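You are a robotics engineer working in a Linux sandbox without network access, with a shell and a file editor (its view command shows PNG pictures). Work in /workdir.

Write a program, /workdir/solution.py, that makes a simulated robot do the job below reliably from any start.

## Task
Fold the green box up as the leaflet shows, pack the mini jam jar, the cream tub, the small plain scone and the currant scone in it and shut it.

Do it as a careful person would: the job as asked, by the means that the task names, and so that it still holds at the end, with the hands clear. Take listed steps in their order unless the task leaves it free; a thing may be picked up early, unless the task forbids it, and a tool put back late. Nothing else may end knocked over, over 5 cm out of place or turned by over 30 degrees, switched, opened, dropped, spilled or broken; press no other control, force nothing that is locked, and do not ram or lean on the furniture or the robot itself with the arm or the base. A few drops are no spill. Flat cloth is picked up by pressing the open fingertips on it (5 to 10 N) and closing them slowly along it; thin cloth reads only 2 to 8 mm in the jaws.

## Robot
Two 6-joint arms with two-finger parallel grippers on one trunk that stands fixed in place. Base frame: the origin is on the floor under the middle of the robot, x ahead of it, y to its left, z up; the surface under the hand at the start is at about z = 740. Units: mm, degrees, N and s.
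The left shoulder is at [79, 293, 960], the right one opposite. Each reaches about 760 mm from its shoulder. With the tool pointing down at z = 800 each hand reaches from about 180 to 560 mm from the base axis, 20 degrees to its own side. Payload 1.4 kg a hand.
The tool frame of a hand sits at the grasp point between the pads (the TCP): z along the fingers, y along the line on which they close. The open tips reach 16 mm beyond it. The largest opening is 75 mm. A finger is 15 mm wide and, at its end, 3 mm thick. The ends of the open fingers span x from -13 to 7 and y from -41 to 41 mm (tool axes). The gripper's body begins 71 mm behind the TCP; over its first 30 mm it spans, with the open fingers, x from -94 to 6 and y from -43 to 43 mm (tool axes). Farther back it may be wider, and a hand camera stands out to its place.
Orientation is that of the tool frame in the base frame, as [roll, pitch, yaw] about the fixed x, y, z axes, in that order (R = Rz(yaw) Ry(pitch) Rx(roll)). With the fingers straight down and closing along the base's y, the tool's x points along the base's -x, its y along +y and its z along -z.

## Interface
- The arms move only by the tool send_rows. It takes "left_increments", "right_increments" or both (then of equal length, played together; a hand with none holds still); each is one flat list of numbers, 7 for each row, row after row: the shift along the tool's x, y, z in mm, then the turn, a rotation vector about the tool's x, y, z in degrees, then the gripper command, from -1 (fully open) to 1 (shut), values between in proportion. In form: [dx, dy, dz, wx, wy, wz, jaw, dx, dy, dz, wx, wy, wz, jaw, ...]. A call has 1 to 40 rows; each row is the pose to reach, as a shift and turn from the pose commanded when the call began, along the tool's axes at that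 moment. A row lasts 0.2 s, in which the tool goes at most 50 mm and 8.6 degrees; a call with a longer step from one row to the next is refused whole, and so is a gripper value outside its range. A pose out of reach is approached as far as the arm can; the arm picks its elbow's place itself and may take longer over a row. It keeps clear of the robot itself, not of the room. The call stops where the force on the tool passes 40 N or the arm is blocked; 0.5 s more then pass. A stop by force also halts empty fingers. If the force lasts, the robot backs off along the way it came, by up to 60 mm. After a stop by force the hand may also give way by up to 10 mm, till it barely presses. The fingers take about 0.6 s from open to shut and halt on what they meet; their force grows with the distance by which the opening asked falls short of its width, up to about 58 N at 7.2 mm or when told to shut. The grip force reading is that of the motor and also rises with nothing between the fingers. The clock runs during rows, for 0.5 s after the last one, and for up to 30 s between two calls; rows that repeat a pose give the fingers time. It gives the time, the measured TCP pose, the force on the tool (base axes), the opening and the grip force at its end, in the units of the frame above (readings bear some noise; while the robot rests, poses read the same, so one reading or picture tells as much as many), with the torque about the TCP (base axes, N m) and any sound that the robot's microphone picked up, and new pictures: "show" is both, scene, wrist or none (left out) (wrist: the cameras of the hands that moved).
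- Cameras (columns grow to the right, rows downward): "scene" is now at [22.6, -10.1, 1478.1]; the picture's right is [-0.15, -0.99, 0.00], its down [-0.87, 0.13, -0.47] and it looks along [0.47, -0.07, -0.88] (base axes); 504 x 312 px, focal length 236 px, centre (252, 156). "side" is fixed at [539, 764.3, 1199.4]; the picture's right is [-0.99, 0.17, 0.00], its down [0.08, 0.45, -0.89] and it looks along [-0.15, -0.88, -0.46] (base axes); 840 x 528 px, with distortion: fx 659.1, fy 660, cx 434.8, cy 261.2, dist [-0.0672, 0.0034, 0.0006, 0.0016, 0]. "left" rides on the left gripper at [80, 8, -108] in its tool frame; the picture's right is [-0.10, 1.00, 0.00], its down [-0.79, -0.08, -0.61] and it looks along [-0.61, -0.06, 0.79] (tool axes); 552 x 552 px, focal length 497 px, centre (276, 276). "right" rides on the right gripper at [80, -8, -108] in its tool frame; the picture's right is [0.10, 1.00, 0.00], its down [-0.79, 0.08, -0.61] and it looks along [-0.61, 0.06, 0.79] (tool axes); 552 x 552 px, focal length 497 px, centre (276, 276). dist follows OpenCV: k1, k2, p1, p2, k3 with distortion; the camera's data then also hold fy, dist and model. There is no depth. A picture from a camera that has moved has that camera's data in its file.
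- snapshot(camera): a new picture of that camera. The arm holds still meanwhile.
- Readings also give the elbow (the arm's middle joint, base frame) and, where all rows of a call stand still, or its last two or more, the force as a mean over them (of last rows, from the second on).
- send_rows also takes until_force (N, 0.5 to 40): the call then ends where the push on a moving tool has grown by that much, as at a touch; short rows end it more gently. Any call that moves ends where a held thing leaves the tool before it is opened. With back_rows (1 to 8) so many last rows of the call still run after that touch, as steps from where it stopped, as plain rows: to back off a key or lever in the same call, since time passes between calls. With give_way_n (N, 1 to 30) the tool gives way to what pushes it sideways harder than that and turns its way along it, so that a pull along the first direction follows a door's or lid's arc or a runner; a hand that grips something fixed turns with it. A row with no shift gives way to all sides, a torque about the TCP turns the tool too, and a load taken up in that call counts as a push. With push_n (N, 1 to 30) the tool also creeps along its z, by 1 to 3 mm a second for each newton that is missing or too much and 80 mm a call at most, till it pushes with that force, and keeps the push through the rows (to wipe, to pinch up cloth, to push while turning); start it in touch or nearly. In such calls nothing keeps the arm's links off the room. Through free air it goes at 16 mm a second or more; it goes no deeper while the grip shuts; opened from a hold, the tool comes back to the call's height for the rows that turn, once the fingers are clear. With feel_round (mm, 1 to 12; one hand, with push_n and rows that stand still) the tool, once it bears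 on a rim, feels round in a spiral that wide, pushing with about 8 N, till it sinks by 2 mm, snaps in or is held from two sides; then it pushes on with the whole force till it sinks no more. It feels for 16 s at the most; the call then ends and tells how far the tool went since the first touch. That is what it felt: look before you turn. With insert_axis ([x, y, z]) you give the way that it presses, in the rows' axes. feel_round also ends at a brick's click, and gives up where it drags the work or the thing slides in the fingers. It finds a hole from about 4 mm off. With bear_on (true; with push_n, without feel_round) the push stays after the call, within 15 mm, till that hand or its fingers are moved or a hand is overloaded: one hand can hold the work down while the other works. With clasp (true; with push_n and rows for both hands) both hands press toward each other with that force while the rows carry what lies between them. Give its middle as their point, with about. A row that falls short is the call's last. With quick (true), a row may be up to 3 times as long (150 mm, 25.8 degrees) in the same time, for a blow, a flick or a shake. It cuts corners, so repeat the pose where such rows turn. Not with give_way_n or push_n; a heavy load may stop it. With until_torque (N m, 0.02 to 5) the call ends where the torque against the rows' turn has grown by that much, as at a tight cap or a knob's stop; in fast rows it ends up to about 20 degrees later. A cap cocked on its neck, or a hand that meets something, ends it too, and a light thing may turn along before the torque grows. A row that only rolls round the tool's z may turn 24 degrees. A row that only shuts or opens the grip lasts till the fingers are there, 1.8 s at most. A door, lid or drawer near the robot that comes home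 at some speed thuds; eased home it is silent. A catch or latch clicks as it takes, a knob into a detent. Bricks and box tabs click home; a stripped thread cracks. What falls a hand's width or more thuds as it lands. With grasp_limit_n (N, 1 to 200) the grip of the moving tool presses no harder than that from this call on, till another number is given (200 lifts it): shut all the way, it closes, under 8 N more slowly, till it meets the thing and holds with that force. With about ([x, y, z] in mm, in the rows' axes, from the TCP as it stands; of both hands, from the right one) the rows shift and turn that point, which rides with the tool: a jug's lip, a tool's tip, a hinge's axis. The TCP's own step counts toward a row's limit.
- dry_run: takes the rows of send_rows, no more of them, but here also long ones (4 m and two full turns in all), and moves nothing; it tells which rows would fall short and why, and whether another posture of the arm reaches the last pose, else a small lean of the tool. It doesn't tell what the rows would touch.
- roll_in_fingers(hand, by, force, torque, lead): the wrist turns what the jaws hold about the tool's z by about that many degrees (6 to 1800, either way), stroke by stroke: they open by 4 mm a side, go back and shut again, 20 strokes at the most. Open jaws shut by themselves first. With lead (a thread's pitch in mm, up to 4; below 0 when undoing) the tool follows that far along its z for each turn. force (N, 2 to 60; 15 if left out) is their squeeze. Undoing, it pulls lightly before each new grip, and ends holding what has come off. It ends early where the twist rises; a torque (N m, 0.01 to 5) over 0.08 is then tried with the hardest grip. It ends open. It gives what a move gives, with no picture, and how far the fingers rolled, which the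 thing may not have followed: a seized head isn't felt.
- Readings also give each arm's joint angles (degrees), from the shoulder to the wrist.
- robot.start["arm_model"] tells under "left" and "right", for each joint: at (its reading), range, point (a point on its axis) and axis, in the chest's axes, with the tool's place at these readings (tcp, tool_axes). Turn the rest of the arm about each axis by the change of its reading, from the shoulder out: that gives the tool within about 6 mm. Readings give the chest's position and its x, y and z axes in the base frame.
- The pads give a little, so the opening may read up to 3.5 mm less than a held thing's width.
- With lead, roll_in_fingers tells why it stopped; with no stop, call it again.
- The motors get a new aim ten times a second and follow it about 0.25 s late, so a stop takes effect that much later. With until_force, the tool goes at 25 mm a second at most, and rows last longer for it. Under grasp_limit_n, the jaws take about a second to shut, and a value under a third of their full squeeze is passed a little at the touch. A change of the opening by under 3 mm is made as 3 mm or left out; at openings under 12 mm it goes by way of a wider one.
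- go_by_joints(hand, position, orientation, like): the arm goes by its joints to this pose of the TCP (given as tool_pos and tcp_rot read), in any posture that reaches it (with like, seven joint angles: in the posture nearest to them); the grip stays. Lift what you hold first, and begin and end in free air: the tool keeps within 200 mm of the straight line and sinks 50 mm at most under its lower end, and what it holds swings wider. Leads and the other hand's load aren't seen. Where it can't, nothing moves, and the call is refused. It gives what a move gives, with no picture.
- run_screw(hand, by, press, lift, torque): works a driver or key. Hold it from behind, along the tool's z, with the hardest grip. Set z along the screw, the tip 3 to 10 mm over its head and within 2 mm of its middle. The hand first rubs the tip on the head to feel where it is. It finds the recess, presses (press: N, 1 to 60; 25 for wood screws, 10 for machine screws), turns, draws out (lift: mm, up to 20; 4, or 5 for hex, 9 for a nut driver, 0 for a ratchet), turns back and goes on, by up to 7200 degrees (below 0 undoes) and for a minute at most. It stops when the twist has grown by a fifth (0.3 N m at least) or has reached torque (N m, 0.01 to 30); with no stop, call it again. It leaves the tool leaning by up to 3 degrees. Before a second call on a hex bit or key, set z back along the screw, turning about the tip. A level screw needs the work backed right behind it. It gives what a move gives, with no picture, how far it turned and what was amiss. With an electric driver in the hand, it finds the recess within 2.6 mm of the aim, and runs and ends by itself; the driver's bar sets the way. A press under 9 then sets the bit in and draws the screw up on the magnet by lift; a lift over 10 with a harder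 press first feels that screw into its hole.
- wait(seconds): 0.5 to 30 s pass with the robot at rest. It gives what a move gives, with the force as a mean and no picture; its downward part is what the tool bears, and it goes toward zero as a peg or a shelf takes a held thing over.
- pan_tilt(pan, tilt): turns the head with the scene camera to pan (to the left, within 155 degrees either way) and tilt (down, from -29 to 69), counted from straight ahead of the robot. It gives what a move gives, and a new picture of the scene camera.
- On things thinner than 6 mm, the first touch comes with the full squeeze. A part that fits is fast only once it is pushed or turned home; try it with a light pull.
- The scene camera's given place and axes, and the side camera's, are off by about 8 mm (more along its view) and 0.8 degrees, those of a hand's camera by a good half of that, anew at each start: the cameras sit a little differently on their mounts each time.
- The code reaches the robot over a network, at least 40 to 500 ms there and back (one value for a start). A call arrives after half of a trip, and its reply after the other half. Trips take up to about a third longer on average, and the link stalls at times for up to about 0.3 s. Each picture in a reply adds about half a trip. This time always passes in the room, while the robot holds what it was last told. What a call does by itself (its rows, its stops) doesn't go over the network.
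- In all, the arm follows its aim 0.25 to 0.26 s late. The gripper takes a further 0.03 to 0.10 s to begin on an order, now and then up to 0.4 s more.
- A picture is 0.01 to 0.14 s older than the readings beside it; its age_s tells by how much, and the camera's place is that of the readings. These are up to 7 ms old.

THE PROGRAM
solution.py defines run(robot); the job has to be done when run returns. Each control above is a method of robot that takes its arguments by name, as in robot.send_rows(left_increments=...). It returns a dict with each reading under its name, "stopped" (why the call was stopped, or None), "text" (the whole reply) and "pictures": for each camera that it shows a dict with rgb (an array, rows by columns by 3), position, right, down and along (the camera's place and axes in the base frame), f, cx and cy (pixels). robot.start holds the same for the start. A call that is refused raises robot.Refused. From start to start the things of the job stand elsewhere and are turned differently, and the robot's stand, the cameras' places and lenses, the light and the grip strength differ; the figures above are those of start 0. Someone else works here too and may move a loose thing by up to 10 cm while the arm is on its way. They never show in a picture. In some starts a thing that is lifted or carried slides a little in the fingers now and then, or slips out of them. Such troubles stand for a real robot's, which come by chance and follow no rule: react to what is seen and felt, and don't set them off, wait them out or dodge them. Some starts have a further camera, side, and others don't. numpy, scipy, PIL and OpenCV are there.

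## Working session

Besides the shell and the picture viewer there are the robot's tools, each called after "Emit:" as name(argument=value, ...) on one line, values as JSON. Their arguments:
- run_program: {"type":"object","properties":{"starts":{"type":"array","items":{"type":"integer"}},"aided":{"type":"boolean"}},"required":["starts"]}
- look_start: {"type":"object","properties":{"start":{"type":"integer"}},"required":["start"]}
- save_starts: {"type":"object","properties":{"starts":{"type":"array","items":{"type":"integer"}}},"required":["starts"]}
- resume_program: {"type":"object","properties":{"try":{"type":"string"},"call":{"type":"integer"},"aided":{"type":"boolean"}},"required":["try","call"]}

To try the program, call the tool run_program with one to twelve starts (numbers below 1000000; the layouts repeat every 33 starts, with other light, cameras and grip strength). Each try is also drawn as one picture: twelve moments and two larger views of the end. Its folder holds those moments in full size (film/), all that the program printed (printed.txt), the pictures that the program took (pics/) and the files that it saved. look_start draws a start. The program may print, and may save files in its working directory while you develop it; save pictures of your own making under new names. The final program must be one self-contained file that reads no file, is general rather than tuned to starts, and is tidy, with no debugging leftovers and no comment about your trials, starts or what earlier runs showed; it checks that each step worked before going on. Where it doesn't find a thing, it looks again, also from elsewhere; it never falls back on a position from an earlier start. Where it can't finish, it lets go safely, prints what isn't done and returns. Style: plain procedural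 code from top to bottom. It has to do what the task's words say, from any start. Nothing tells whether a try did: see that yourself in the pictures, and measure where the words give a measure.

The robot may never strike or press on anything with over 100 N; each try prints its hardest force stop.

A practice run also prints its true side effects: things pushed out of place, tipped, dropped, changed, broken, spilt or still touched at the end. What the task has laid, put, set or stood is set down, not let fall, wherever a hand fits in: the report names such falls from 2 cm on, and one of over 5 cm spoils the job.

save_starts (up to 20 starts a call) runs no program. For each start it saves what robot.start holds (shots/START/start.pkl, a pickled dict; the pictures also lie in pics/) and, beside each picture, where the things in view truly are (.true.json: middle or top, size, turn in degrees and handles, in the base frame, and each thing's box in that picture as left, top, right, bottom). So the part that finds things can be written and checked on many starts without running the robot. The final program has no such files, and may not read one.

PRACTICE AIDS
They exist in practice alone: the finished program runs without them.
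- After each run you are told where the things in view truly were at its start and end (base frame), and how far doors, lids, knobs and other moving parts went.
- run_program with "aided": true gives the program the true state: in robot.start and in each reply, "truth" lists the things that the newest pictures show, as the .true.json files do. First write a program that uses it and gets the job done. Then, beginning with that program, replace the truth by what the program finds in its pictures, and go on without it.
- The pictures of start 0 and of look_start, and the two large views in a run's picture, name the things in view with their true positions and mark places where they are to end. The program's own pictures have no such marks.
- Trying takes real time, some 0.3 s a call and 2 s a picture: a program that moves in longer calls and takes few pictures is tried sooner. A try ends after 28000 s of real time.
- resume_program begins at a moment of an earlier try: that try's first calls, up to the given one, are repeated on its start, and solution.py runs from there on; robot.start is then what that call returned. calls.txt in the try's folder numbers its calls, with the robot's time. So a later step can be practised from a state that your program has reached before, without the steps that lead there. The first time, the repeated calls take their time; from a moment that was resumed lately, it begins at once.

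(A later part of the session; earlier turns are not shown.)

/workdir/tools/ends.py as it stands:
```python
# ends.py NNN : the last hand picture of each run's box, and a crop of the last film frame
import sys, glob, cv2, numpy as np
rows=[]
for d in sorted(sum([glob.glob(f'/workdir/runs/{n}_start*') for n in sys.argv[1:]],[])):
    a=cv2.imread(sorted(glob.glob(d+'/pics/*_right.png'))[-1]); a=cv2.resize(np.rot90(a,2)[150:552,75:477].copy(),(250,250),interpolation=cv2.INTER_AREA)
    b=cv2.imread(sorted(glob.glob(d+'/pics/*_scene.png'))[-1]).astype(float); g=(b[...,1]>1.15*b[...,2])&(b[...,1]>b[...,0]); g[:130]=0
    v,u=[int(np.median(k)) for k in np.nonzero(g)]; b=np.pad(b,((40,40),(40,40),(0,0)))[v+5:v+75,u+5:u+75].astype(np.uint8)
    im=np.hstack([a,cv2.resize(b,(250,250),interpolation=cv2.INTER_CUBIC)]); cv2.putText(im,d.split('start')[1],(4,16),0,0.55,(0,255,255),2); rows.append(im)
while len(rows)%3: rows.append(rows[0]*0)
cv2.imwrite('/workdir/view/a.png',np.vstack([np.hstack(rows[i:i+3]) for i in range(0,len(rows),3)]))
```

Emit:
run_program(starts=[3036,3037,3038,3039,3040,3041,3042,3043,3044,3045])

```text
start 3036: the program ran to its end; ended at 964 s after 493 calls; force stops 0; side effects: none; picture: runs/158_start3036/film.png
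truly, at the start (base frame, mm): green box middle [370.0, 30.0, 741.0], turned -78.0 degrees; mini jam jar middle [456.0, -272.0, 761.0], turned -39.0 degrees; green box inside top [374.0, 31.0, 743.0], turned -78.0 degrees; cream tub middle [361.0, -325.0, 757.0], turned 85.0 degrees; small plain scone middle [455.0, 258.0, 758.0], turned 121.0 degrees; currant scone middle [578.0, 277.0, 758.0], turned 146.0 degrees; green box left wall top middle [335.0, 200.0, 741.0], turned to 0.0 degrees (shut 90.0, open 0.0); green box left inner wall middle [328.0, 235.0, 741.0], turned to 0.0 degrees (shut 90.0, open 0.0); green box left outer wall middle [343.0, 164.0, 741.0], turned to 0.0 degrees (shut 90.0, open 0.0); green box right inner wall middle [412.0, -174.0, 741.0], turned to 0.0 degrees (shut 90.0, open 0.0); green box right wall top middle [404.0, -139.0, 741.0], turned to 0.0 degrees (shut 90.0, open 0.0); green box right front ear middle [304.0, -113.0, 741.0], turned to -0.0 degrees (shut 90.0, open 0.0); green box right outer wall middle [397.0, -103.0, 741.0], turned to 0.0 degrees (shut 90.0, open 0.0); green box left back ear middle [436.0, 174.0, 741.0], turned to 0.0 degrees (shut 90.0, open 0.0); green box left front ear middle [253.0, 137.0, 741.0], turned to -0.0 degrees (shut 90.0, open 0.0); striped candy cane middle [299.0, 384.0, 786.0], turned -90.0 degrees
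truly, at the end (base frame, mm): green box middle [398.0, -36.0, 741.0], turned -91.0 degrees; mini jam jar middle [421.0, -57.0, 764.0], turned -45.0 degrees; green box inside top [402.0, -36.0, 743.0], turned -91.0 degrees; cream tub middle [421.0, 5.0, 760.0], turned 92.0 degrees; small plain scone middle [373.0, -79.0, 761.0], turned 144.0 degrees; currant scone middle [378.0, -18.0, 761.0], turned 146.0 degrees; striped candy cane middle [299.0, 384.0, 786.0], turned -90.0 degrees; pointed fir biscuit middle [349.0, 422.0, 791.0], turned -90.0 degrees; gingerbread fence middle [299.0, 468.0, 770.0], turned -90.0 degrees; gingerbread chimney middle [399.0, 387.0, 784.0], turned -90.0 degrees; flat-topped fir biscuit middle [349.0, 518.0, 785.0], turned -90.0 degrees; gingerbread side wall middle [399.0, 501.0, 784.0], turned -90.0 degrees; red door biscuit middle [299.0, 551.0, 777.0], turned -90.0 degrees; gingerbread roof panel middle [449.0, 470.0, 798.0], turned -90.0 degrees; slotted biscuit stand middle [399.0, 470.0, 751.0], turned -90.0 degrees; doorway gable middle [499.0, 470.0, 815.0], turned -90.0 degrees
truly, parts that move: green box left wall top turns from 90 (shut) to 0 (open) degrees: 0 at the start, 0 to 98.4 on the way, 82.8 at the end; green box left inner wall turns from 90 (shut) to 0 (open) degrees: 0 at the start, 0 to 110.4 on the way, 96.5 at the end; green box left outer wall turns from 90 (shut) to 0 (open) degrees: 0 at the start, 0 to 90.4 on the way, 89.6 at the end; green box right inner wall turns from 90 (shut) to 0 (open) degrees: 0 at the start, -0.1 to 106.5 on the way, 96.8 at the end; green box right wall top turns from 90 (shut) to 0 (open) degrees: 0 at the start, -0.3 to 98.9 on the way, 82.6 at the end; green box right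 front ear turns from 90 (shut) to 0 (open) degrees: -0 at the start, -72.1 to 172 on the way, 89.5 at the end; green box right outer wall turns from 90 (shut) to 0 (open) degrees: 0 at the start, 0 to 90.4 on the way, 89.6 at the end; green box left back ear turns from 90 (shut) to 0 (open) degrees: 0 at the start, -1.2 to 168.2 on the way, 89.6 at the end

start 3037: the program ran to its end; ended at 1118 s after 529 calls; force stops 0; side effects: none; picture: runs/158_start3037/film.png
truly, at the start (base frame, mm): green box middle [499.0, 203.0, 742.0], turned 135.0 degrees; mini jam jar middle [411.0, -196.0, 761.0], turned 112.0 degrees; green box inside top [496.0, 201.0, 743.0], turned 135.0 degrees; cream tub middle [520.0, -319.0, 757.0], turned -59.0 degrees; small plain scone middle [421.0, 407.0, 758.0], turned -68.0 degrees; currant scone middle [651.0, 391.0, 758.0], turned 141.0 degrees; gingerbread fence middle [349.0, 568.0, 770.0], turned -90.0 degrees; red door biscuit middle [349.0, 651.0, 777.0], turned -90.0 degrees; striped candy cane middle [349.0, 484.0, 786.0], turned -90.0 degrees; flat-topped fir biscuit middle [399.0, 618.0, 785.0], turned -90.0 degrees; pointed fir biscuit middle [399.0, 522.0, 791.0], turned -90.0 degrees; gingerbread side wall middle [449.0, 601.0, 784.0], turned -90.0 degrees; green box tuck flap middle [304.0, 6.0, 742.0], turned to 0.0 degrees (shut 90.0, open 0.0); gingerbread chimney middle [449.0, 487.0, 784.0], turned -90.0 degrees; slotted biscuit stand middle [449.0, 570.0, 751.0], turned -90.0 degrees; gingerbread roof panel middle [499.0, 570.0, 798.0], turned -90.0 degrees
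truly, at the end (base frame, mm): green box middle [375.0, 10.0, 741.0], turned -89.0 degrees; mini jam jar middle [350.0, -37.0, 764.0], turned 93.0 degrees; green box inside top [379.0, 10.0, 743.0], turned -89.0 degrees; cream tub middle [349.0, 24.0, 760.0], turned -57.0 degrees; small plain scone middle [393.0, -3.0, 761.0], turned -108.0 degrees; currant scone middle [396.0, 58.0, 761.0], turned 135.0 degrees; striped candy cane middle [349.0, 484.0, 786.0], turned -90.0 degrees; pointed fir biscuit middle [399.0, 522.0, 791.0], turned -90.0 degrees; gingerbread fence middle [349.0, 568.0, 770.0], turned -90.0 degrees; gingerbread chimney middle [449.0, 487.0, 784.0], turned -90.0 degrees; flat-topped fir biscuit middle [399.0, 618.0, 785.0], turned -90.0 degrees; red door biscuit middle [349.0, 651.0, 777.0], turned -90.0 degrees; gingerbread side wall middle [449.0, 601.0, 784.0], turned -90.0 degrees; gingerbread roof panel middle [499.0, 570.0, 798.0], turned -90.0 degrees; slotted biscuit stand middle [449.0, 570.0, 751.0], turned -90.0 degrees; doorway gable middle [549.0, 570.0, 815.0], turned -90.0 degrees
truly, parts that move: green box tuck flap turns from 90 (shut) to 0 (open) degrees: 0 at the start, -1.1 to 111.6 on the way, 88.6 at the end; green box lid turns from 90 (shut) to 0 (open) degrees: -0 at the start, -7.4 to 91.1 on the way, 91 at the end; green box left lid wing turns from 90 (shut) to 0 (open) degrees: -0 at the start, -0 to 172 on the way, 90.6 at the end; green box right inner wall turns from 90 (shut) to 0 (open) degrees: -0 at the start, -0 to 107 on the way, 97 at the end; green box right lid wing turns from 90 (shut) to 0 (open) degrees: -0 at the start, -0 to 172 on the way, 91.1 at the end; green box right wall top turns from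 90 (shut) to 0 (open) degrees: -0 at the start, -0 to 98.4 on the way, 82.3 at the end; green box right outer wall turns from 90 (shut) to 0 (open) degrees: 0 at the start, 0 to 90.4 on the way, 89.6 at the end; green box back wall turns from 90 (shut) to 0 (open) degrees: 0 at the start, -0.1 to 91.1 on the way, 91.1 at the end

start 3038: the program ran to its end; ended at 896 s after 464 calls; force stops 0; side effects: none; picture: runs/158_start3038/film.png
truly, at the start (base frame, mm): green box middle [388.0, -44.0, 742.0], turned -90.0 degrees; mini jam jar middle [568.0, -282.0, 761.0], turned -25.0 degrees; green box inside top [392.0, -44.0, 743.0], turned -90.0 degrees; cream tub middle [515.0, -431.0, 757.0], turned -10.0 degrees; small plain scone middle [658.0, 192.0, 758.0], turned 87.0 degrees; currant scone middle [363.0, 282.0, 758.0], turned 44.0 degrees; green box left front ear middle [295.0, 84.0, 742.0], turned to -0.0 degrees (shut 90.0, open 0.0); green box front wall middle [294.0, -44.0, 742.0], turned to -0.0 degrees (shut 90.0, open 0.0); green box left outer wall middle [388.0, 93.0, 742.0], turned to 0.0 degrees (shut 90.0, open 0.0); green box left wall top middle [388.0, 129.0, 742.0], turned to -0.0 degrees (shut 90.0, open 0.0); green box left inner wall middle [388.0, 165.0, 742.0], turned to -0.0 degrees (shut 90.0, open 0.0); green box right front ear middle [295.0, -171.0, 742.0], turned to -0.0 degrees (shut 90.0, open 0.0); green box left back ear middle [481.0, 84.0, 742.0], turned to -0.0 degrees (shut 90.0, open 0.0); green box back wall middle [483.0, -44.0, 742.0], turned to 0.0 degrees (shut 90.0, open 0.0); green box right outer wall middle [389.0, -180.0, 742.0], turned to 0.0 degrees (shut 90.0, open 0.0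); green box right wall top middle [389.0, -216.0, 742.0], turned to -0.0 degrees (shut 90.0, open 0.0)
truly, at the end (base frame, mm): green box middle [378.0, -28.0, 741.0], turned -89.0 degrees; mini jam jar middle [356.0, -74.0, 764.0], turned -28.0 degrees; green box inside top [382.0, -27.0, 743.0], turned -89.0 degrees; cream tub middle [355.0, -13.0, 760.0], turned 7.0 degrees; small plain scone middle [401.0, 19.0, 761.0], turned 98.0 degrees; currant scone middle [403.0, -42.0, 761.0], turned 48.0 degrees; striped candy cane middle [399.0, 384.0, 786.0], turned -90.0 degrees; gingerbread fence middle [399.0, 468.0, 770.0], turned -90.0 degrees; pointed fir biscuit middle [449.0, 422.0, 791.0], turned -90.0 degrees; red door biscuit middle [399.0, 551.0, 777.0], turned -90.0 degrees; flat-topped fir biscuit middle [449.0, 518.0, 785.0], turned -90.0 degrees; gingerbread chimney middle [499.0, 387.0, 784.0], turned -90.0 degrees; gingerbread side wall middle [499.0, 501.0, 784.0], turned -90.0 degrees; slotted biscuit stand middle [499.0, 470.0, 751.0], turned -90.0 degrees; gingerbread roof panel middle [549.0, 470.0, 798.0], turned -90.0 degrees; green box right wall top middle [380.0, -128.0, 808.0], turned to 81.8 degrees (shut 90.0, open 0.0)
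truly, parts that move: green box left front ear turns from 90 (shut) to 0 (open) degrees: -0 at the start, -76.6 to 172 on the way, 89.6 at the end; green box front wall turns from 90 (shut) to 0 (open) degrees: -0 at the start, -0 to 160.9 on the way, 89.2 at the end; green box left outer wall turns from 90 (shut) to 0 (open) degrees: 0 at the start, 0 to 90.4 on the way, 89.6 at the end; green box left wall top turns from 90 (shut) to 0 (open) degrees: -0 at the start, -0.5 to 98.1 on the way, 85.6 at the end; green box left inner wall turns from 90 (shut) to 0 (open) degrees: -0 at the start, -0.3 to 108.4 on the way, 93.7 at the end; green box right front ear turns from 90 (shut) to 0 (open) degrees: -0 at the start, -76.6 to 172 on the way, 89.5 at the end; green box left back ear turns from 90 (shut) to 0 (open) degrees: -0 at the start, -1.2 to 172 on the way, 89.6 at the end; green box back wall turns from 90 (shut) to 0 (open) degrees: 0 at the start, 0 to 91.1 on the way, 91.1 at the end

start 3039: the program ran to its end; ended at 876 s after 454 calls; force stops 1, the hardest at 40 N; side effects: none; picture: runs/158_start3039/film.png
truly, at the start (base frame, mm): green box middle [367.0, 187.0, 741.0], turned -85.0 degrees; mini jam jar middle [506.0, -106.0, 761.0], turned -11.0 degrees; green box inside top [371.0, 187.0, 743.0], turned -85.0 degrees; cream tub middle [505.0, -225.0, 757.0], turned -126.0 degrees; small plain scone middle [498.0, 451.0, 758.0], turned -72.0 degrees; currant scone middle [601.0, 431.0, 758.0], turned 138.0 degrees; striped candy cane middle [349.0, 534.0, 786.0], turned -90.0 degrees; gingerbread fence middle [349.0, 618.0, 770.0], turned -90.0 degrees; pointed fir biscuit middle [399.0, 572.0, 791.0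], turned -90.0 degrees; red door biscuit middle [349.0, 701.0, 777.0], turned -90.0 degrees; flat-topped fir biscuit middle [399.0, 668.0, 785.0], turned -90.0 degrees; gingerbread chimney middle [449.0, 537.0, 784.0], turned -90.0 degrees; gingerbread side wall middle [449.0, 651.0, 784.0], turned -90.0 degrees; slotted biscuit stand middle [449.0, 620.0, 751.0], turned -90.0 degrees; gingerbread roof panel middle [499.0, 620.0, 798.0], turned -90.0 degrees; green box left inner wall middle [350.0, 395.0, 741.0], turned to 0.0 degrees (shut 90.0, open 0.0)
truly, at the end (base frame, mm): green box middle [387.0, 10.0, 741.0], turned -90.0 degrees; mini jam jar middle [408.0, -11.0, 764.0], turned -33.0 degrees; green box inside top [391.0, 10.0, 743.0], turned -90.0 degrees; cream tub middle [362.0, -35.0, 760.0], turned -135.0 degrees; small plain scone middle [408.0, 56.0, 761.0], turned -129.0 degrees; currant scone middle [365.0, 29.0, 761.0], turned 125.0 degrees; striped candy cane middle [349.0, 534.0, 786.0], turned -90.0 degrees; pointed fir biscuit middle [399.0, 572.0, 791.0], turned -90.0 degrees; gingerbread chimney middle [449.0, 537.0, 784.0], turned -90.0 degrees; gingerbread fence middle [349.0, 618.0, 770.0], turned -90.0 degrees; flat-topped fir biscuit middle [399.0, 668.0, 785.0], turned -90.0 degrees; gingerbread side wall middle [449.0, 651.0, 784.0], turned -90.0 degrees; gingerbread roof panel middle [499.0, 620.0, 798.0], turned -90.0 degrees; red door biscuit middle [349.0, 701.0, 777.0], turned -90.0 degrees; slotted biscuit stand middle [449.0, 620.0, 751.0], turned -90.0 degrees; green box left wall top middle [387.0, 111.0, 808.0], turned to 81.8 degrees (shut 90.0, open 0.0)
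truly, parts that move: green box left inner wall turns from 90 (shut) to 0 (open) degrees: 0 at the start, 0 to 106 on the way, 97.5 at the end; green box left wall top turns from 90 (shut) to 0 (open) degrees: 0 at the start, -0.2 to 98.6 on the way, 81.8 at the end; green box left front ear turns from 90 (shut) to 0 (open) degrees: -0 at the start, -69.7 to 172 on the way, 89.5 at the end; green box left outer wall turns from 90 (shut) to 0 (open) degrees: 0 at the start, -0.1 to 90.4 on the way, 89.6 at the end; green box left back ear turns from 90 (shut) to 0 (open) degrees: 0 at the start, -0.1 to 170.4 on the way, 89.6 at the end; green box front wall turns from 90 (shut) to 0 (open) degrees: 0 at the start, 0 to 159 on the way, 89.3 at the end; green box back wall turns from 90 (shut) to 0 (open) degrees: -0 at the start, -0 to 91.1 on the way, 91.1 at the end; green box right outer wall turns from 90 (shut) to 0 (open) degrees: 0 at the start, 0 to 90.4 on the way, 89.6 at the end

start 3040: the program ran to its end; ended at 909 s after 471 calls; force stops 0; side effects: none; picture: runs/158_start3040/film.png
truly, at the start (base frame, mm): green box middle [445.0, 59.0, 741.0], turned -79.0 degrees; mini jam jar middle [374.0, -241.0, 761.0], turned 53.0 degrees; green box inside top [449.0, 60.0, 743.0], turned -79.0 degrees; cream tub middle [462.0, -248.0, 757.0], turned -144.0 degrees; small plain scone middle [606.0, 343.0, 758.0], turned 78.0 degrees; currant scone middle [445.0, 377.0, 758.0], turned -150.0 degrees; green box left front ear middle [330.0, 168.0, 741.0], turned to -0.0 degrees (shut 90.0, open 0.0); green box right front ear middle [377.0, -83.0, 741.0], turned to -0.0 degrees (shut 90.0, open 0.0); green box front wall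 middle [353.0, 42.0, 741.0], turned to 0.0 degrees (shut 90.0, open 0.0); green box left outer wall middle [420.0, 194.0, 741.0], turned to 0.0 degrees (shut 90.0, open 0.0); green box left wall top middle [414.0, 229.0, 741.0], turned to 0.0 degrees (shut 90.0, open 0.0); green box left inner wall middle [407.0, 264.0, 741.0], turned to 0.0 degrees (shut 90.0, open 0.0); green box right outer wall middle [470.0, -75.0, 741.0], turned to 0.0 degrees (shut 90.0, open 0.0); green box right wall top middle [477.0, -111.0, 741.0], turned to 0.0 degrees (shut 90.0, open 0.0); green box left back ear middle [514.0, 202.0, 741.0], turned to 0.0 degrees (shut 90.0, open 0.0); green box right inner wall middle [484.0, -146.0, 741.0], turned to 0.0 degrees (shut 90.0, open 0.0)
truly, at the end (base frame, mm): green box middle [373.0, 9.0, 741.0], turned -90.0 degrees; mini jam jar middle [397.0, 49.0, 764.0], turned 45.0 degrees; green box inside top [377.0, 9.0, 743.0], turned -90.0 degrees; cream tub middle [395.0, -11.0, 760.0], turned -151.0 degrees; small plain scone middle [350.0, 27.0, 761.0], turned 73.0 degrees; currant scone middle [344.0, -34.0, 761.0], turned -157.0 degrees; striped candy cane middle [349.0, 534.0, 786.0], turned -90.0 degrees; pointed fir biscuit middle [399.0, 572.0, 791.0], turned -90.0 degrees; gingerbread chimney middle [449.0, 537.0, 784.0], turned -90.0 degrees; gingerbread fence middle [349.0, 618.0, 770.0], turned -90.0 degrees; flat-topped fir biscuit middle [399.0, 668.0, 785.0], turned -90.0 degrees; gingerbread side wall middle [449.0, 651.0, 784.0], turned -90.0 degrees; gingerbread roof panel middle [499.0, 620.0, 798.0], turned -90.0 degrees; red door biscuit middle [349.0, 701.0, 777.0], turned -90.0 degrees; slotted biscuit stand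 middle [449.0, 620.0, 751.0], turned -90.0 degrees; green box left wall top middle [373.0, 109.0, 808.0], turned to 82.7 degrees (shut 90.0, open 0.0)
truly, parts that move: green box left front ear turns from 90 (shut) to 0 (open) degrees: -0 at the start, -73.6 to 172 on the way, 89.6 at the end; green box right front ear turns from 90 (shut) to 0 (open) degrees: -0 at the start, -73.6 to 172 on the way, 89.5 at the end; green box front wall turns from 90 (shut) to 0 (open) degrees: 0 at the start, 0 to 159.9 on the way, 89.2 at the end; green box left outer wall turns from 90 (shut) to 0 (open) degrees: 0 at the start, 0 to 90.4 on the way, 89.6 at the end; green box left wall top turns from 90 (shut) to 0 (open) degrees: 0 at the start, -0.3 to 98.7 on the way, 82.7 at the end; green box left inner wall turns from 90 (shut) to 0 (open) degrees: 0 at the start, -0.2 to 110.5 on the way, 96.6 at the end; green box right outer wall turns from 90 (shut) to 0 (open) degrees: 0 at the start, 0 to 90.4 on the way, 89.6 at the end; green box right wall top turns from 90 (shut) to 0 (open) degrees: 0 at the start, -0.1 to 98.3 on the way, 82.1 at the end

start 3041: the program ran to its end; ended at 1057 s after 480 calls; force stops 0; side effects: none; picture: runs/158_start3041/film.png
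truly, at the start (base frame, mm): green box middle [424.0, -45.0, 741.0], turned -93.0 degrees; mini jam jar middle [596.0, -234.0, 761.0], turned 9.0 degrees; green box inside top [428.0, -45.0, 743.0], turned -93.0 degrees; cream tub middle [608.0, -349.0, 757.0], turned -147.0 degrees; small plain scone middle [475.0, 287.0, 758.0], turned -122.0 degrees; currant scone middle [633.0, 294.0, 758.0], turned 71.0 degrees; green box left front ear middle [338.0, 87.0, 741.0], turned to -0.0 degrees (shut 90.0, open 0.0); green box left outer wall middle [432.0, 91.0, 741.0], turned to 0.0 degrees (shut 90.0, open 0.0); green box left wall top middle [434.0, 127.0, 741.0], turned to 0.0 degrees (shut 90.0, open 0.0); green box left inner wall middle [436.0, 163.0, 741.0], turned to 0.0 degrees (shut 90.0, open 0.0); green box front wall middle [330.0, -40.0, 741.0], turned to 0.0 degrees (shut 90.0, open 0.0); green box left back ear middle [525.0, 77.0, 741.0], turned to 0.0 degrees (shut 90.0, open 0.0); green box back wall middle [519.0, -51.0, 741.0], turned to -0.0 degrees (shut 90.0, open 0.0); green box right front ear middle [324.0, -167.0, 741.0], turned to -0.0 degrees (shut 90.0, open 0.0); striped candy cane middle [399.0, 384.0, 786.0], turned -90.0 degrees; green box right outer wall middle [417.0, -182.0, 741.0], turned to 0.0 degrees (shut 90.0, open 0.0)
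truly, at the end (base frame, mm): green box middle [387.0, -25.0, 741.0], turned -90.0 degrees; mini jam jar middle [407.0, -45.0, 764.0], turned 1.0 degrees; green box inside top [391.0, -25.0, 743.0], turned -90.0 degrees; cream tub middle [360.0, -71.0, 760.0], turned -144.0 degrees; small plain scone middle [408.0, 20.0, 761.0], turned -121.0 degrees; currant scone middle [361.0, -9.0, 761.0], turned 70.0 degrees; striped candy cane middle [399.0, 384.0, 786.0], turned -90.0 degrees; gingerbread fence middle [399.0, 468.0, 770.0], turned -90.0 degrees; pointed fir biscuit middle [449.0, 422.0, 791.0], turned -90.0 degrees; red door biscuit middle [399.0, 551.0, 777.0], turned -90.0 degrees; flat-topped fir biscuit middle [449.0, 518.0, 785.0], turned -90.0 degrees; gingerbread chimney middle [499.0, 387.0, 784.0], turned -90.0 degrees; gingerbread side wall middle [499.0, 501.0, 784.0], turned -90.0 degrees; slotted biscuit stand middle [499.0, 470.0, 751.0], turned -90.0 degrees; gingerbread roof panel middle [549.0, 470.0, 798.0], turned -90.0 degrees; green box right wall top middle [387.0, -126.0, 808.0], turned to 82.9 degrees (shut 90.0, open 0.0)
truly, parts that move: green box left front ear turns from 90 (shut) to 0 (open) degrees: -0 at the start, -71.9 to 172 on the way, 89.7 at the end; green box left outer wall turns from 90 (shut) to 0 (open) degrees: 0 at the start, 0 to 90.4 on the way, 89.6 at the end; green box left wall top turns from 90 (shut) to 0 (open) degrees: 0 at the start, -0.8 to 98.5 on the way, 92.6 at the end; green box left inner wall turns from 90 (shut) to 0 (open) degrees: 0 at the start, -0.7 to 106 on the way, 86.8 at the end; green box front wall turns from 90 (shut) to 0 (open) degrees: 0 at the start, 0 to 159.5 on the way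, 89.2 at the end; green box left back ear turns from 90 (shut) to 0 (open) degrees: 0 at the start, -1.2 to 171.2 on the way, 89.6 at the end; green box back wall turns from 90 (shut) to 0 (open) degrees: -0 at the start, -0 to 91.1 on the way, 91.1 at the end; green box right front ear turns from 90 (shut) to 0 (open) degrees: -0 at the start, -71.9 to 172 on the way, 89.5 at the end

start 3042: the program ran to its end; ended at 1055 s after 486 calls; force stops 0; side effects: none; picture: runs/158_start3042/film.png
truly, at the start (base frame, mm): green box middle [392.0, 68.0, 741.0], turned -65.0 degrees; mini jam jar middle [389.0, -235.0, 761.0], turned -72.0 degrees; green box inside top [396.0, 70.0, 743.0], turned -65.0 degrees; cream tub middle [402.0, -354.0, 757.0], turned 17.0 degrees; small plain scone middle [439.0, 351.0, 758.0], turned -115.0 degrees; currant scone middle [547.0, 378.0, 758.0], turned 37.0 degrees; striped candy cane middle [299.0, 484.0, 786.0], turned -90.0 degrees; pointed fir biscuit middle [349.0, 522.0, 791.0], turned -90.0 degrees; gingerbread fence middle [299.0, 568.0, 770.0], turned -90.0 degrees; flat-topped fir biscuit middle [349.0, 618.0, 785.0], turned -90.0 degrees; gingerbread side wall middle [399.0, 601.0, 784.0], turned -90.0 degrees; gingerbread chimney middle [399.0, 487.0, 784.0], turned -90.0 degrees; red door biscuit middle [299.0, 651.0, 777.0], turned -90.0 degrees; gingerbread roof panel middle [449.0, 570.0, 798.0], turned -90.0 degrees; slotted biscuit stand middle [399.0, 570.0, 751.0], turned -90.0 degrees; doorway gable middle [499.0, 570.0, 815.0], turned -90.0 degrees
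truly, at the end (base frame, mm): green box middle [396.0, 5.0, 741.0], turned -89.0 degrees; mini jam jar middle [416.0, 45.0, 764.0], turned -80.0 degrees; green box inside top [400.0, 5.0, 743.0], turned -89.0 degrees; cream tub middle [419.0, -17.0, 760.0], turned -9.0 degrees; small plain scone middle [370.0, 22.0, 761.0], turned -123.0 degrees; currant scone middle [370.0, -38.0, 761.0], turned 29.0 degrees; striped candy cane middle [299.0, 484.0, 786.0], turned -90.0 degrees; pointed fir biscuit middle [349.0, 522.0, 791.0], turned -90.0 degrees; gingerbread chimney middle [399.0, 487.0, 784.0], turned -90.0 degrees; gingerbread fence middle [299.0, 568.0, 770.0], turned -90.0 degrees; gingerbread roof panel middle [449.0, 570.0, 798.0], turned -90.0 degrees; flat-topped fir biscuit middle [349.0, 618.0, 785.0], turned -90.0 degrees; gingerbread side wall middle [399.0, 601.0, 784.0], turned -90.0 degrees; slotted biscuit stand middle [399.0, 570.0, 751.0], turned -90.0 degrees; red door biscuit middle [299.0, 651.0, 777.0], turned -90.0 degrees; doorway gable middle [499.0, 570.0, 815.0], turned -90.0 degrees
truly, parts that move: green box right front ear turns from 90 (shut) to 0 (open) degrees: -0 at the start, -72.9 to 172 on the way, 89.5 at the end; green box front wall turns from 90 (shut) to 0 (open) degrees: 0 at the start, 0 to 159.9 on the way, 89.3 at the end; green box right outer wall turns from 90 (shut) to 0 (open) degrees: 0 at the start, 0 to 90.4 on the way, 89.6 at the end; green box left inner wall turns from 90 (shut) to 0 (open) degrees: 0 at the start, -0.2 to 110 on the way, 97.3 at the end; green box left wall top turns from 90 (shut) to 0 (open) degrees: 0 at the start, -0.3 to 98.5 on the way, 82 at the end; green box back wall turns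 from 90 (shut) to 0 (open) degrees: -0 at the start, -0 to 91.9 on the way, 91.1 at the end; green box left outer wall turns from 90 (shut) to 0 (open) degrees: 0 at the start, 0 to 90.4 on the way, 89.6 at the end; green box left front ear turns from 90 (shut) to 0 (open) degrees: -0 at the start, -72.9 to 172 on the way, 89.6 at the end

start 3043: the program ran to its end; ended at 832 s after 372 calls; force stops 0; side effects: none; picture: runs/158_start3043/film.png
truly, at the start (base frame, mm): green box middle [416.0, 97.0, 741.0], turned -112.0 degrees; mini jam jar middle [472.0, -298.0, 761.0], turned 115.0 degrees; green box inside top [420.0, 96.0, 743.0], turned -112.0 degrees; cream tub middle [471.0, -214.0, 757.0], turned 47.0 degrees; small plain scone middle [753.0, 254.0, 758.0], turned -155.0 degrees; currant scone middle [519.0, 331.0, 760.0], turned -151.0 degrees; green box right inner wall middle [336.0, -95.0, 741.0], turned to 0.0 degrees (shut 90.0, open 0.0); green box right wall top middle [350.0, -62.0, 741.0], turned to 0.0 degrees (shut 90.0, open 0.0); green box right outer wall middle [364.0, -29.0, 741.0], turned to 0.0 degrees (shut 90.0, open 0.0); green box right front ear middle [281.0, 15.0, 741.0], turned to -0.0 degrees (shut 90.0, open 0.0); green box right back ear middle [453.0, -56.0, 741.0], turned to 0.0 degrees (shut 90.0, open 0.0); striped candy cane middle [399.0, 434.0, 786.0], turned -90.0 degrees; gingerbread fence middle [399.0, 518.0, 770.0], turned -90.0 degrees; red door biscuit middle [399.0, 601.0, 777.0], turned -90.0 degrees; pointed fir biscuit middle [449.0, 472.0, 791.0], turned -90.0 degrees; green box right lid wing middle [545.0, -82.0, 741.0], turned to 0.0 degrees (shut 90.0, open 0.0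)
truly, at the end (base frame, mm): green box middle [392.0, 13.0, 741.0], turned -90.0 degrees; mini jam jar middle [413.0, -8.0, 764.0], turned 136.0 degrees; green box inside top [396.0, 13.0, 743.0], turned -90.0 degrees; cream tub middle [416.0, 53.0, 760.0], turned 41.0 degrees; small plain scone middle [753.0, 254.0, 758.0], turned -155.0 degrees; currant scone middle [365.0, -31.0, 761.0], turned -155.0 degrees; striped candy cane middle [399.0, 434.0, 786.0], turned -90.0 degrees; gingerbread fence middle [399.0, 518.0, 770.0], turned -90.0 degrees; pointed fir biscuit middle [449.0, 472.0, 791.0], turned -90.0 degrees; gingerbread chimney middle [499.0, 437.0, 784.0], turned -90.0 degrees; flat-topped fir biscuit middle [449.0, 568.0, 785.0], turned -90.0 degrees; gingerbread side wall middle [499.0, 551.0, 784.0], turned -90.0 degrees; slotted biscuit stand middle [499.0, 520.0, 751.0], turned -90.0 degrees; gingerbread roof panel middle [549.0, 520.0, 798.0], turned -90.0 degrees; green box left lid wing middle [455.0, 130.0, 868.0], turned to 0.0 degrees (shut 90.0, open 0.0); green box right lid wing middle [457.0, -103.0, 868.0], turned to 0.0 degrees (shut 90.0, open 0.0)
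truly, parts that move: green box right inner wall turns from 90 (shut) to 0 (open) degrees: 0 at the start, -0.1 to 111.3 on the way, 97.2 at the end; green box right wall top turns from 90 (shut) to 0 (open) degrees: 0 at the start, 0 to 98.7 on the way, 82.1 at the end; green box right outer wall turns from 90 (shut) to 0 (open) degrees: 0 at the start, 0 to 90.4 on the way, 89.6 at the end; green box right front ear turns from 90 (shut) to 0 (open) degrees: -0 at the start, -74.6 to 172 on the way, 89.5 at the end; green box right back ear turns from 90 (shut) to 0 (open) degrees: 0 at the start, 0 to 172 on the way, 89.5 at the end; green box right lid wing turns from 90 (shut) to 0 (open) degrees: 0 at the start, 0 to 0 on the way, 0 at the end; green box front wall turns from 90 (shut) to 0 (open) degrees: 0 at the start, 0 to 160.3 on the way, 89.1 at the end; green box left front ear turns from 90 (shut) to 0 (open) degrees: -0 at the start, -74.6 to 172 on the way, 89.5 at the end
Not done: the box is not packed, shut. Reason: the second scone cannot be moved out of the way.

start 3044: the program ran to its end; ended at 931 s after 466 calls; force stops 0; side effects: none; picture: runs/158_start3044/film.png
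truly, at the start (base frame, mm): green box middle [389.0, 12.0, 741.0], turned -64.0 degrees; mini jam jar middle [333.0, -405.0, 761.0], turned 57.0 degrees; green box inside top [393.0, 14.0, 743.0], turned -64.0 degrees; cream tub middle [532.0, -333.0, 757.0], turned 112.0 degrees; small plain scone middle [568.0, 296.0, 758.0], turned 69.0 degrees; currant scone middle [421.0, 262.0, 758.0], turned 127.0 degrees; green box right front ear middle [360.0, -143.0, 741.0], turned to -0.0 degrees (shut 90.0, open 0.0); green box front wall middle [304.0, -29.0, 741.0], turned to 0.0 degrees (shut 90.0, open 0.0); green box left front ear middle [250.0, 87.0, 741.0], turned to -0.0 degrees (shut 90.0, open 0.0); green box right outer wall middle [448.0, -111.0, 741.0], turned to 0.0 degrees (shut 90.0, open 0.0); green box left outer wall middle [330.0, 135.0, 741.0], turned to 0.0 degrees (shut 90.0, open 0.0); green box right wall top middle [464.0, -144.0, 741.0], turned to 0.0 degrees (shut 90.0, open 0.0); green box left wall top middle [314.0, 168.0, 741.0], turned to 0.0 degrees (shut 90.0, open 0.0); green box left inner wall middle [299.0, 200.0, 741.0], turned to 0.0 degrees (shut 90.0, open 0.0); green box right inner wall middle [480.0, -176.0, 741.0], turned to 0.0 degrees (shut 90.0, open 0.0); green box left back ear middle [418.0, 167.0, 741.0], turned to 0.0 degrees (shut 90.0, open 0.0)
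truly, at the end (base frame, mm): green box middle [395.0, 3.0, 741.0], turned -91.0 degrees; mini jam jar middle [371.0, -44.0, 764.0], turned 74.0 degrees; green box inside top [399.0, 3.0, 743.0], turned -91.0 degrees; cream tub middle [418.0, 50.0, 760.0], turned 112.0 degrees; small plain scone middle [372.0, 20.0, 761.0], turned 70.0 degrees; currant scone middle [414.0, -13.0, 761.0], turned 131.0 degrees; striped candy cane middle [349.0, 434.0, 786.0], turned -90.0 degrees; pointed fir biscuit middle [399.0, 472.0, 791.0], turned -90.0 degrees; gingerbread fence middle [349.0, 518.0, 770.0], turned -90.0 degrees; gingerbread chimney middle [449.0, 437.0, 784.0], turned -90.0 degrees; flat-topped fir biscuit middle [399.0, 568.0, 785.0], turned -90.0 degrees; red door biscuit middle [349.0, 601.0, 777.0], turned -90.0 degrees; gingerbread side wall middle [449.0, 551.0, 784.0], turned -90.0 degrees; gingerbread roof panel middle [499.0, 520.0, 798.0], turned -90.0 degrees; slotted biscuit stand middle [449.0, 520.0, 751.0], turned -90.0 degrees; doorway gable middle [549.0, 520.0, 815.0], turned -90.0 degrees
truly, parts that move: green box right front ear turns from 90 (shut) to 0 (open) degrees: -0 at the start, -74 to 172 on the way, 89.6 at the end; green box front wall turns from 90 (shut) to 0 (open) degrees: 0 at the start, 0 to 160.1 on the way, 89.2 at the end; green box left front ear turns from 90 (shut) to 0 (open) degrees: -0 at the start, -74 to 172 on the way, 89.6 at the end; green box right outer wall turns from 90 (shut) to 0 (open) degrees: 0 at the start, 0 to 90.4 on the way, 89.6 at the end; green box left outer wall turns from 90 (shut) to 0 (open) degrees: 0 at the start, 0 to 90.4 on the way, 89.6 at the end; green box right wall top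 turns from 90 (shut) to 0 (open) degrees: 0 at the start, 0 to 99.7 on the way, 81.4 at the end; green box left wall top turns from 90 (shut) to 0 (open) degrees: 0 at the start, -0.2 to 98.9 on the way, 82.7 at the end; green box left inner wall turns from 90 (shut) to 0 (open) degrees: 0 at the start, -0.1 to 109.8 on the way, 96.7 at the end

start 3045: the program ran to its end; ended at 930 s after 476 calls; force stops 0; side effects: none; picture: runs/158_start3045/film.png
truly, at the start (base frame, mm): green box middle [369.0, 68.0, 741.0], turned -87.0 degrees; mini jam jar middle [497.0, -440.0, 761.0], turned 75.0 degrees; green box inside top [373.0, 68.0, 743.0], turned -87.0 degrees; cream tub middle [461.0, -287.0, 757.0], turned 24.0 degrees; small plain scone middle [526.0, 155.0, 761.0], turned 69.0 degrees; currant scone middle [483.0, 289.0, 758.0], turned -28.0 degrees; striped candy cane middle [299.0, 384.0, 786.0], turned -90.0 degrees; gingerbread fence middle [299.0, 468.0, 770.0], turned -90.0 degrees; pointed fir biscuit middle [349.0, 422.0, 791.0], turned -90.0 degrees; flat-topped fir biscuit middle [349.0, 518.0, 785.0], turned -90.0 degrees; red door biscuit middle [299.0, 551.0, 777.0], turned -90.0 degrees; gingerbread side wall middle [399.0, 501.0, 784.0], turned -90.0 degrees; gingerbread chimney middle [399.0, 387.0, 784.0], turned -90.0 degrees; green box right front ear middle [281.0, -64.0, 742.0], turned to -0.0 degrees (shut 90.0, open 0.0); green box right inner wall middle [378.0, -140.0, 741.0], turned to 0.0 degrees (shut 90.0, open 0.0); green box right wall top middle [377.0, -105.0, 741.0], turned to -0.0 degrees (shut 90.0, open 0.0)
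truly, at the end (base frame, mm): green box middle [385.0, -27.0, 741.0], turned -90.0 degrees; mini jam jar middle [409.0, -48.0, 764.0], turned 93.0 degrees; green box inside top [389.0, -27.0, 743.0], turned -90.0 degrees; cream tub middle [408.0, 13.0, 760.0], turned 27.0 degrees; small plain scone middle [361.0, -8.0, 761.0], turned 84.0 degrees; currant scone middle [361.0, -68.0, 761.0], turned -29.0 degrees; striped candy cane middle [299.0, 384.0, 786.0], turned -90.0 degrees; pointed fir biscuit middle [349.0, 422.0, 791.0], turned -90.0 degrees; gingerbread fence middle [299.0, 468.0, 770.0], turned -90.0 degrees; gingerbread chimney middle [399.0, 387.0, 784.0], turned -90.0 degrees; flat-topped fir biscuit middle [349.0, 518.0, 785.0], turned -90.0 degrees; gingerbread side wall middle [399.0, 501.0, 784.0], turned -90.0 degrees; red door biscuit middle [299.0, 551.0, 777.0], turned -90.0 degrees; gingerbread roof panel middle [449.0, 470.0, 798.0], turned -90.0 degrees; slotted biscuit stand middle [399.0, 470.0, 751.0], turned -90.0 degrees; doorway gable middle [499.0, 470.0, 815.0], turned -90.0 degrees
truly, parts that move: green box right front ear turns from 90 (shut) to 0 (open) degrees: -0 at the start, -75.3 to 172 on the way, 89.5 at the end; green box right inner wall turns from 90 (shut) to 0 (open) degrees: 0 at the start, 0 to 107.7 on the way, 97 at the end; green box right wall top turns from 90 (shut) to 0 (open) degrees: -0 at the start, -0 to 98.4 on the way, 82.3 at the end; green box right outer wall turns from 90 (shut) to 0 (open) degrees: -0 at the start, -0 to 90.4 on the way, 89.6 at the end; green box right back ear turns from 90 (shut) to 0 (open) degrees: 0 at the start, 0 to 172 on the way, 89.6 at the end; green box front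 wall turns from 90 (shut) to 0 (open) degrees: 0 at the start, 0 to 160.5 on the way, 89.2 at the end; green box back wall turns from 90 (shut) to 0 (open) degrees: -0 at the start, -0 to 91.1 on the way, 91.1 at the end; green box left outer wall turns from 90 (shut) to 0 (open) degrees: 0 at the start, 0 to 90.4 on the way, 89.6 at the end
```

```bash
cd /workdir && rm -f view/a.png; python3 tools/ends.py 158; for d in runs/158_*; do echo "== $d"; cat $d/printed.txt | tail -5; done
```

```text
== runs/158_start3036
== runs/158_start3037
== runs/158_start3038
== runs/158_start3039
== runs/158_start3040
== runs/158_start3041
== runs/158_start3042
== runs/158_start3043
Not done: the box is not packed, shut. Reason: the second scone cannot be moved out of the way.
== runs/158_start3044
== runs/158_start3045
```

View /workdir/view/a.png

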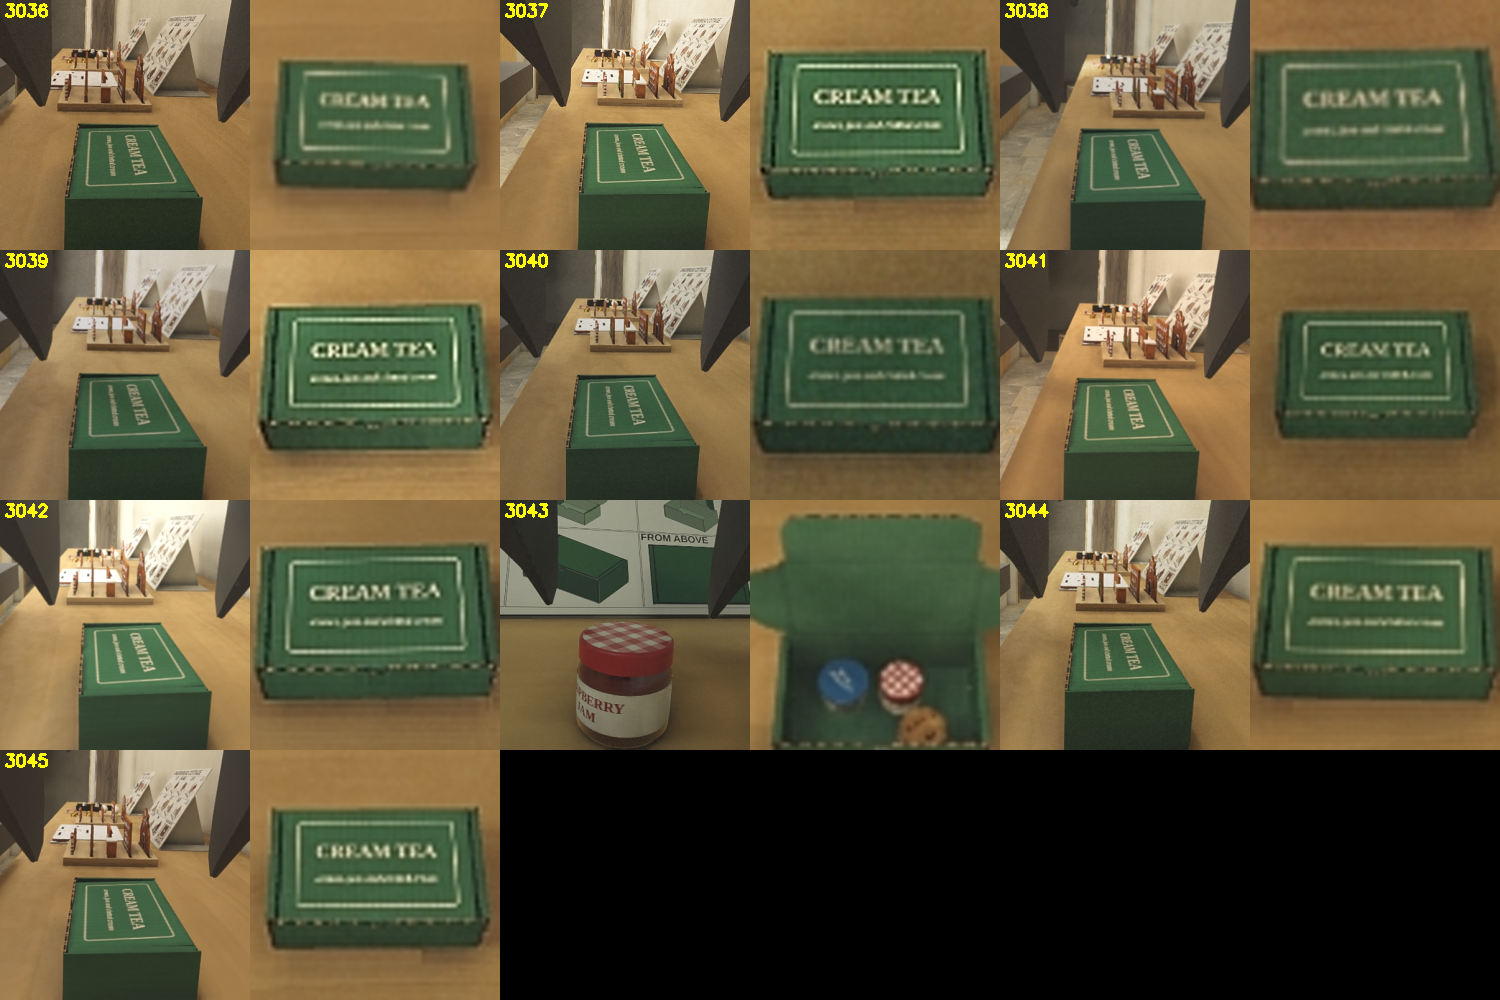

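```bash
cd /workdir && md5sum solution.py final_152.py; grep -n "cannot be moved out of the way" -B38 -A4 solution.py | cut -c1-130; tail -12 runs/158_start3043/calls.txt | cut -c1-160; echo; grep -n -i "40 N\|force on\|stopped" runs/158_start3039/calls.txt | cut -c1-200 | head
```

```text
3f6621edbccd14d589a61182a744505f  solution.py
3f6621edbccd14d589a61182a744505f  final_152.py
1348-    for _ in range(14):
1349-        box = next_stage(box, site)
1350-        cells |= on_blank(TABLE, box, margin + 35)
1351-    for stage, (lid_low, *_) in STAGES.items():
1352-        x, y = turned(TABLE - S.sites[stage][:2], -S.sites[stage][2]).transpose(2, 0, 1)
1353-        for half, near, far in WORK_ZONES[lid_low:]:
1354-            cells |= (abs(x) < half + margin) & (y > near - margin) & (y < far + margin)
1355-    return cells
1356-
1357-
1358-def parking_place(name, tolls, hand, lean):
1359-    """Cost, place and pose of the best place to which a hand with this lean can bring a thing."""
1360-    places = TABLE[::3, ::3].reshape(-1, 2)
1361-    costs = np.linalg.norm(places - S.things[name], axis=1) / 20 + tolls[::3, ::3].ravel()
1362-    costs += 5 * np.maximum(50 - room(S.floor_room, places), 0) + np.maximum(100 - room(S.air_room, places), 0)
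1363-    span = np.linalg.norm(places - S.arm[hand].links[0][:2], axis=1)
1364-    costs += np.maximum(span - 455 - 4.5 * lean, 0) + np.maximum(span - 540, 0) / 10
1365-    costs += np.maximum(340 - places[:, 1], 0) + 2 * np.maximum(abs(places[:, 0]) - 550, 0)
1366-    for other in S.things.keys() - {name}:
1367-        costs += 3 * np.maximum(110 - np.linalg.norm(places - S.things[other], axis=1), 0)
1368-    best = np.inf, None, None
1369-    for k in np.argsort(costs)[:240:6]:
1370-        if costs[k] < best[0] - 4:
1371-            cost, _, yaw, _ = best_grasp(name, places[k], [hand], [lean])
1372-            if cost + costs[k] < best[0]:
1373-                best = cost + costs[k], places[k], grasp_pose(places[k], yaw, lean)
1374-    return best
1375-
1376-
1377-def park(name, tolls):
1378-    """Move a thing to a better place. The tolls tell how bad each cell of the table's map is."""
1379-    for _ in range(5):
1380-        grasps = [best_grasp(name, S.things[name], [hand], [lean])
1381-                  for hand in HANDS for lean in (5, 14, 22, 32, 42, 47, 51)]
1382-        plans = [(cost, hand, lean, *parking_place(name, tolls, hand, lean))
1383-                 for cost, hand, _, lean in grasps if cost < min(grasps)[0] + 12]
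1384-        _, hand, lean, cost, place, p = min(plans, key=lambda plan: plan[0] + plan[3], default=[None] * 6)
1385-        if place is None:
1386:            raise Failed(f"the {name} cannot be moved out of the way")
1387-        if pick(name, [hand], [lean]):
1388-            carry(hand, name, p)
1389-            if set_down(hand, name, p):
1390-                S.things[name] = place
361 809.2 s send_rows
362 811.0 s send_rows
363 812.2 s send_rows
364 813.6 s send_rows
365 815.8 s send_rows
366 817.4 s send_rows
367 823.2 s send_rows
368 825.6 s send_rows
369 825.9 s snapshot
370 826.5 s snapshot
371 829.9 s send_rows
372 831.7 s send_rows
```

View /workdir/runs/158_start3043/film.png

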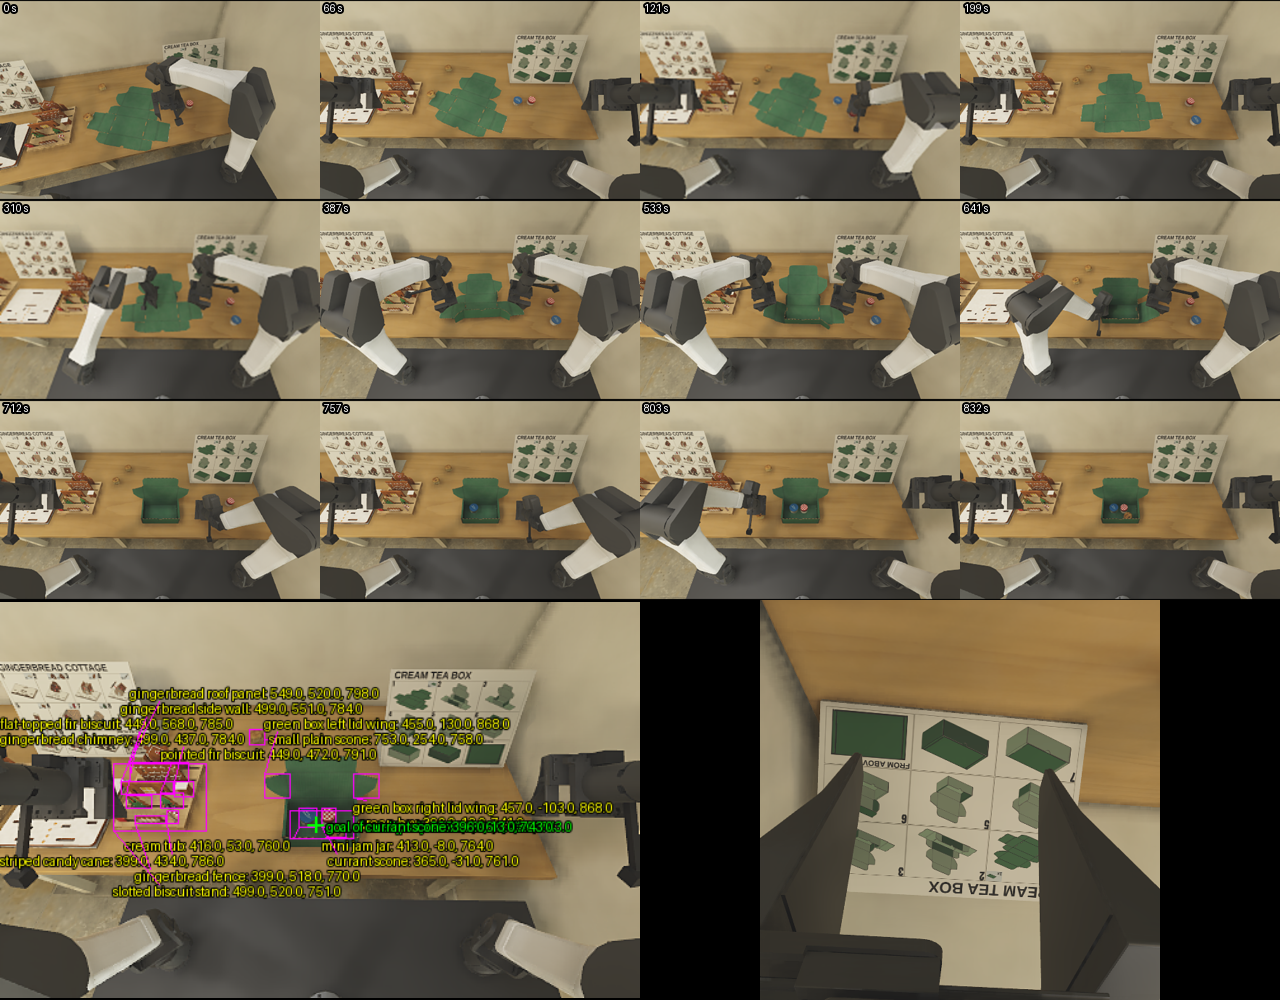

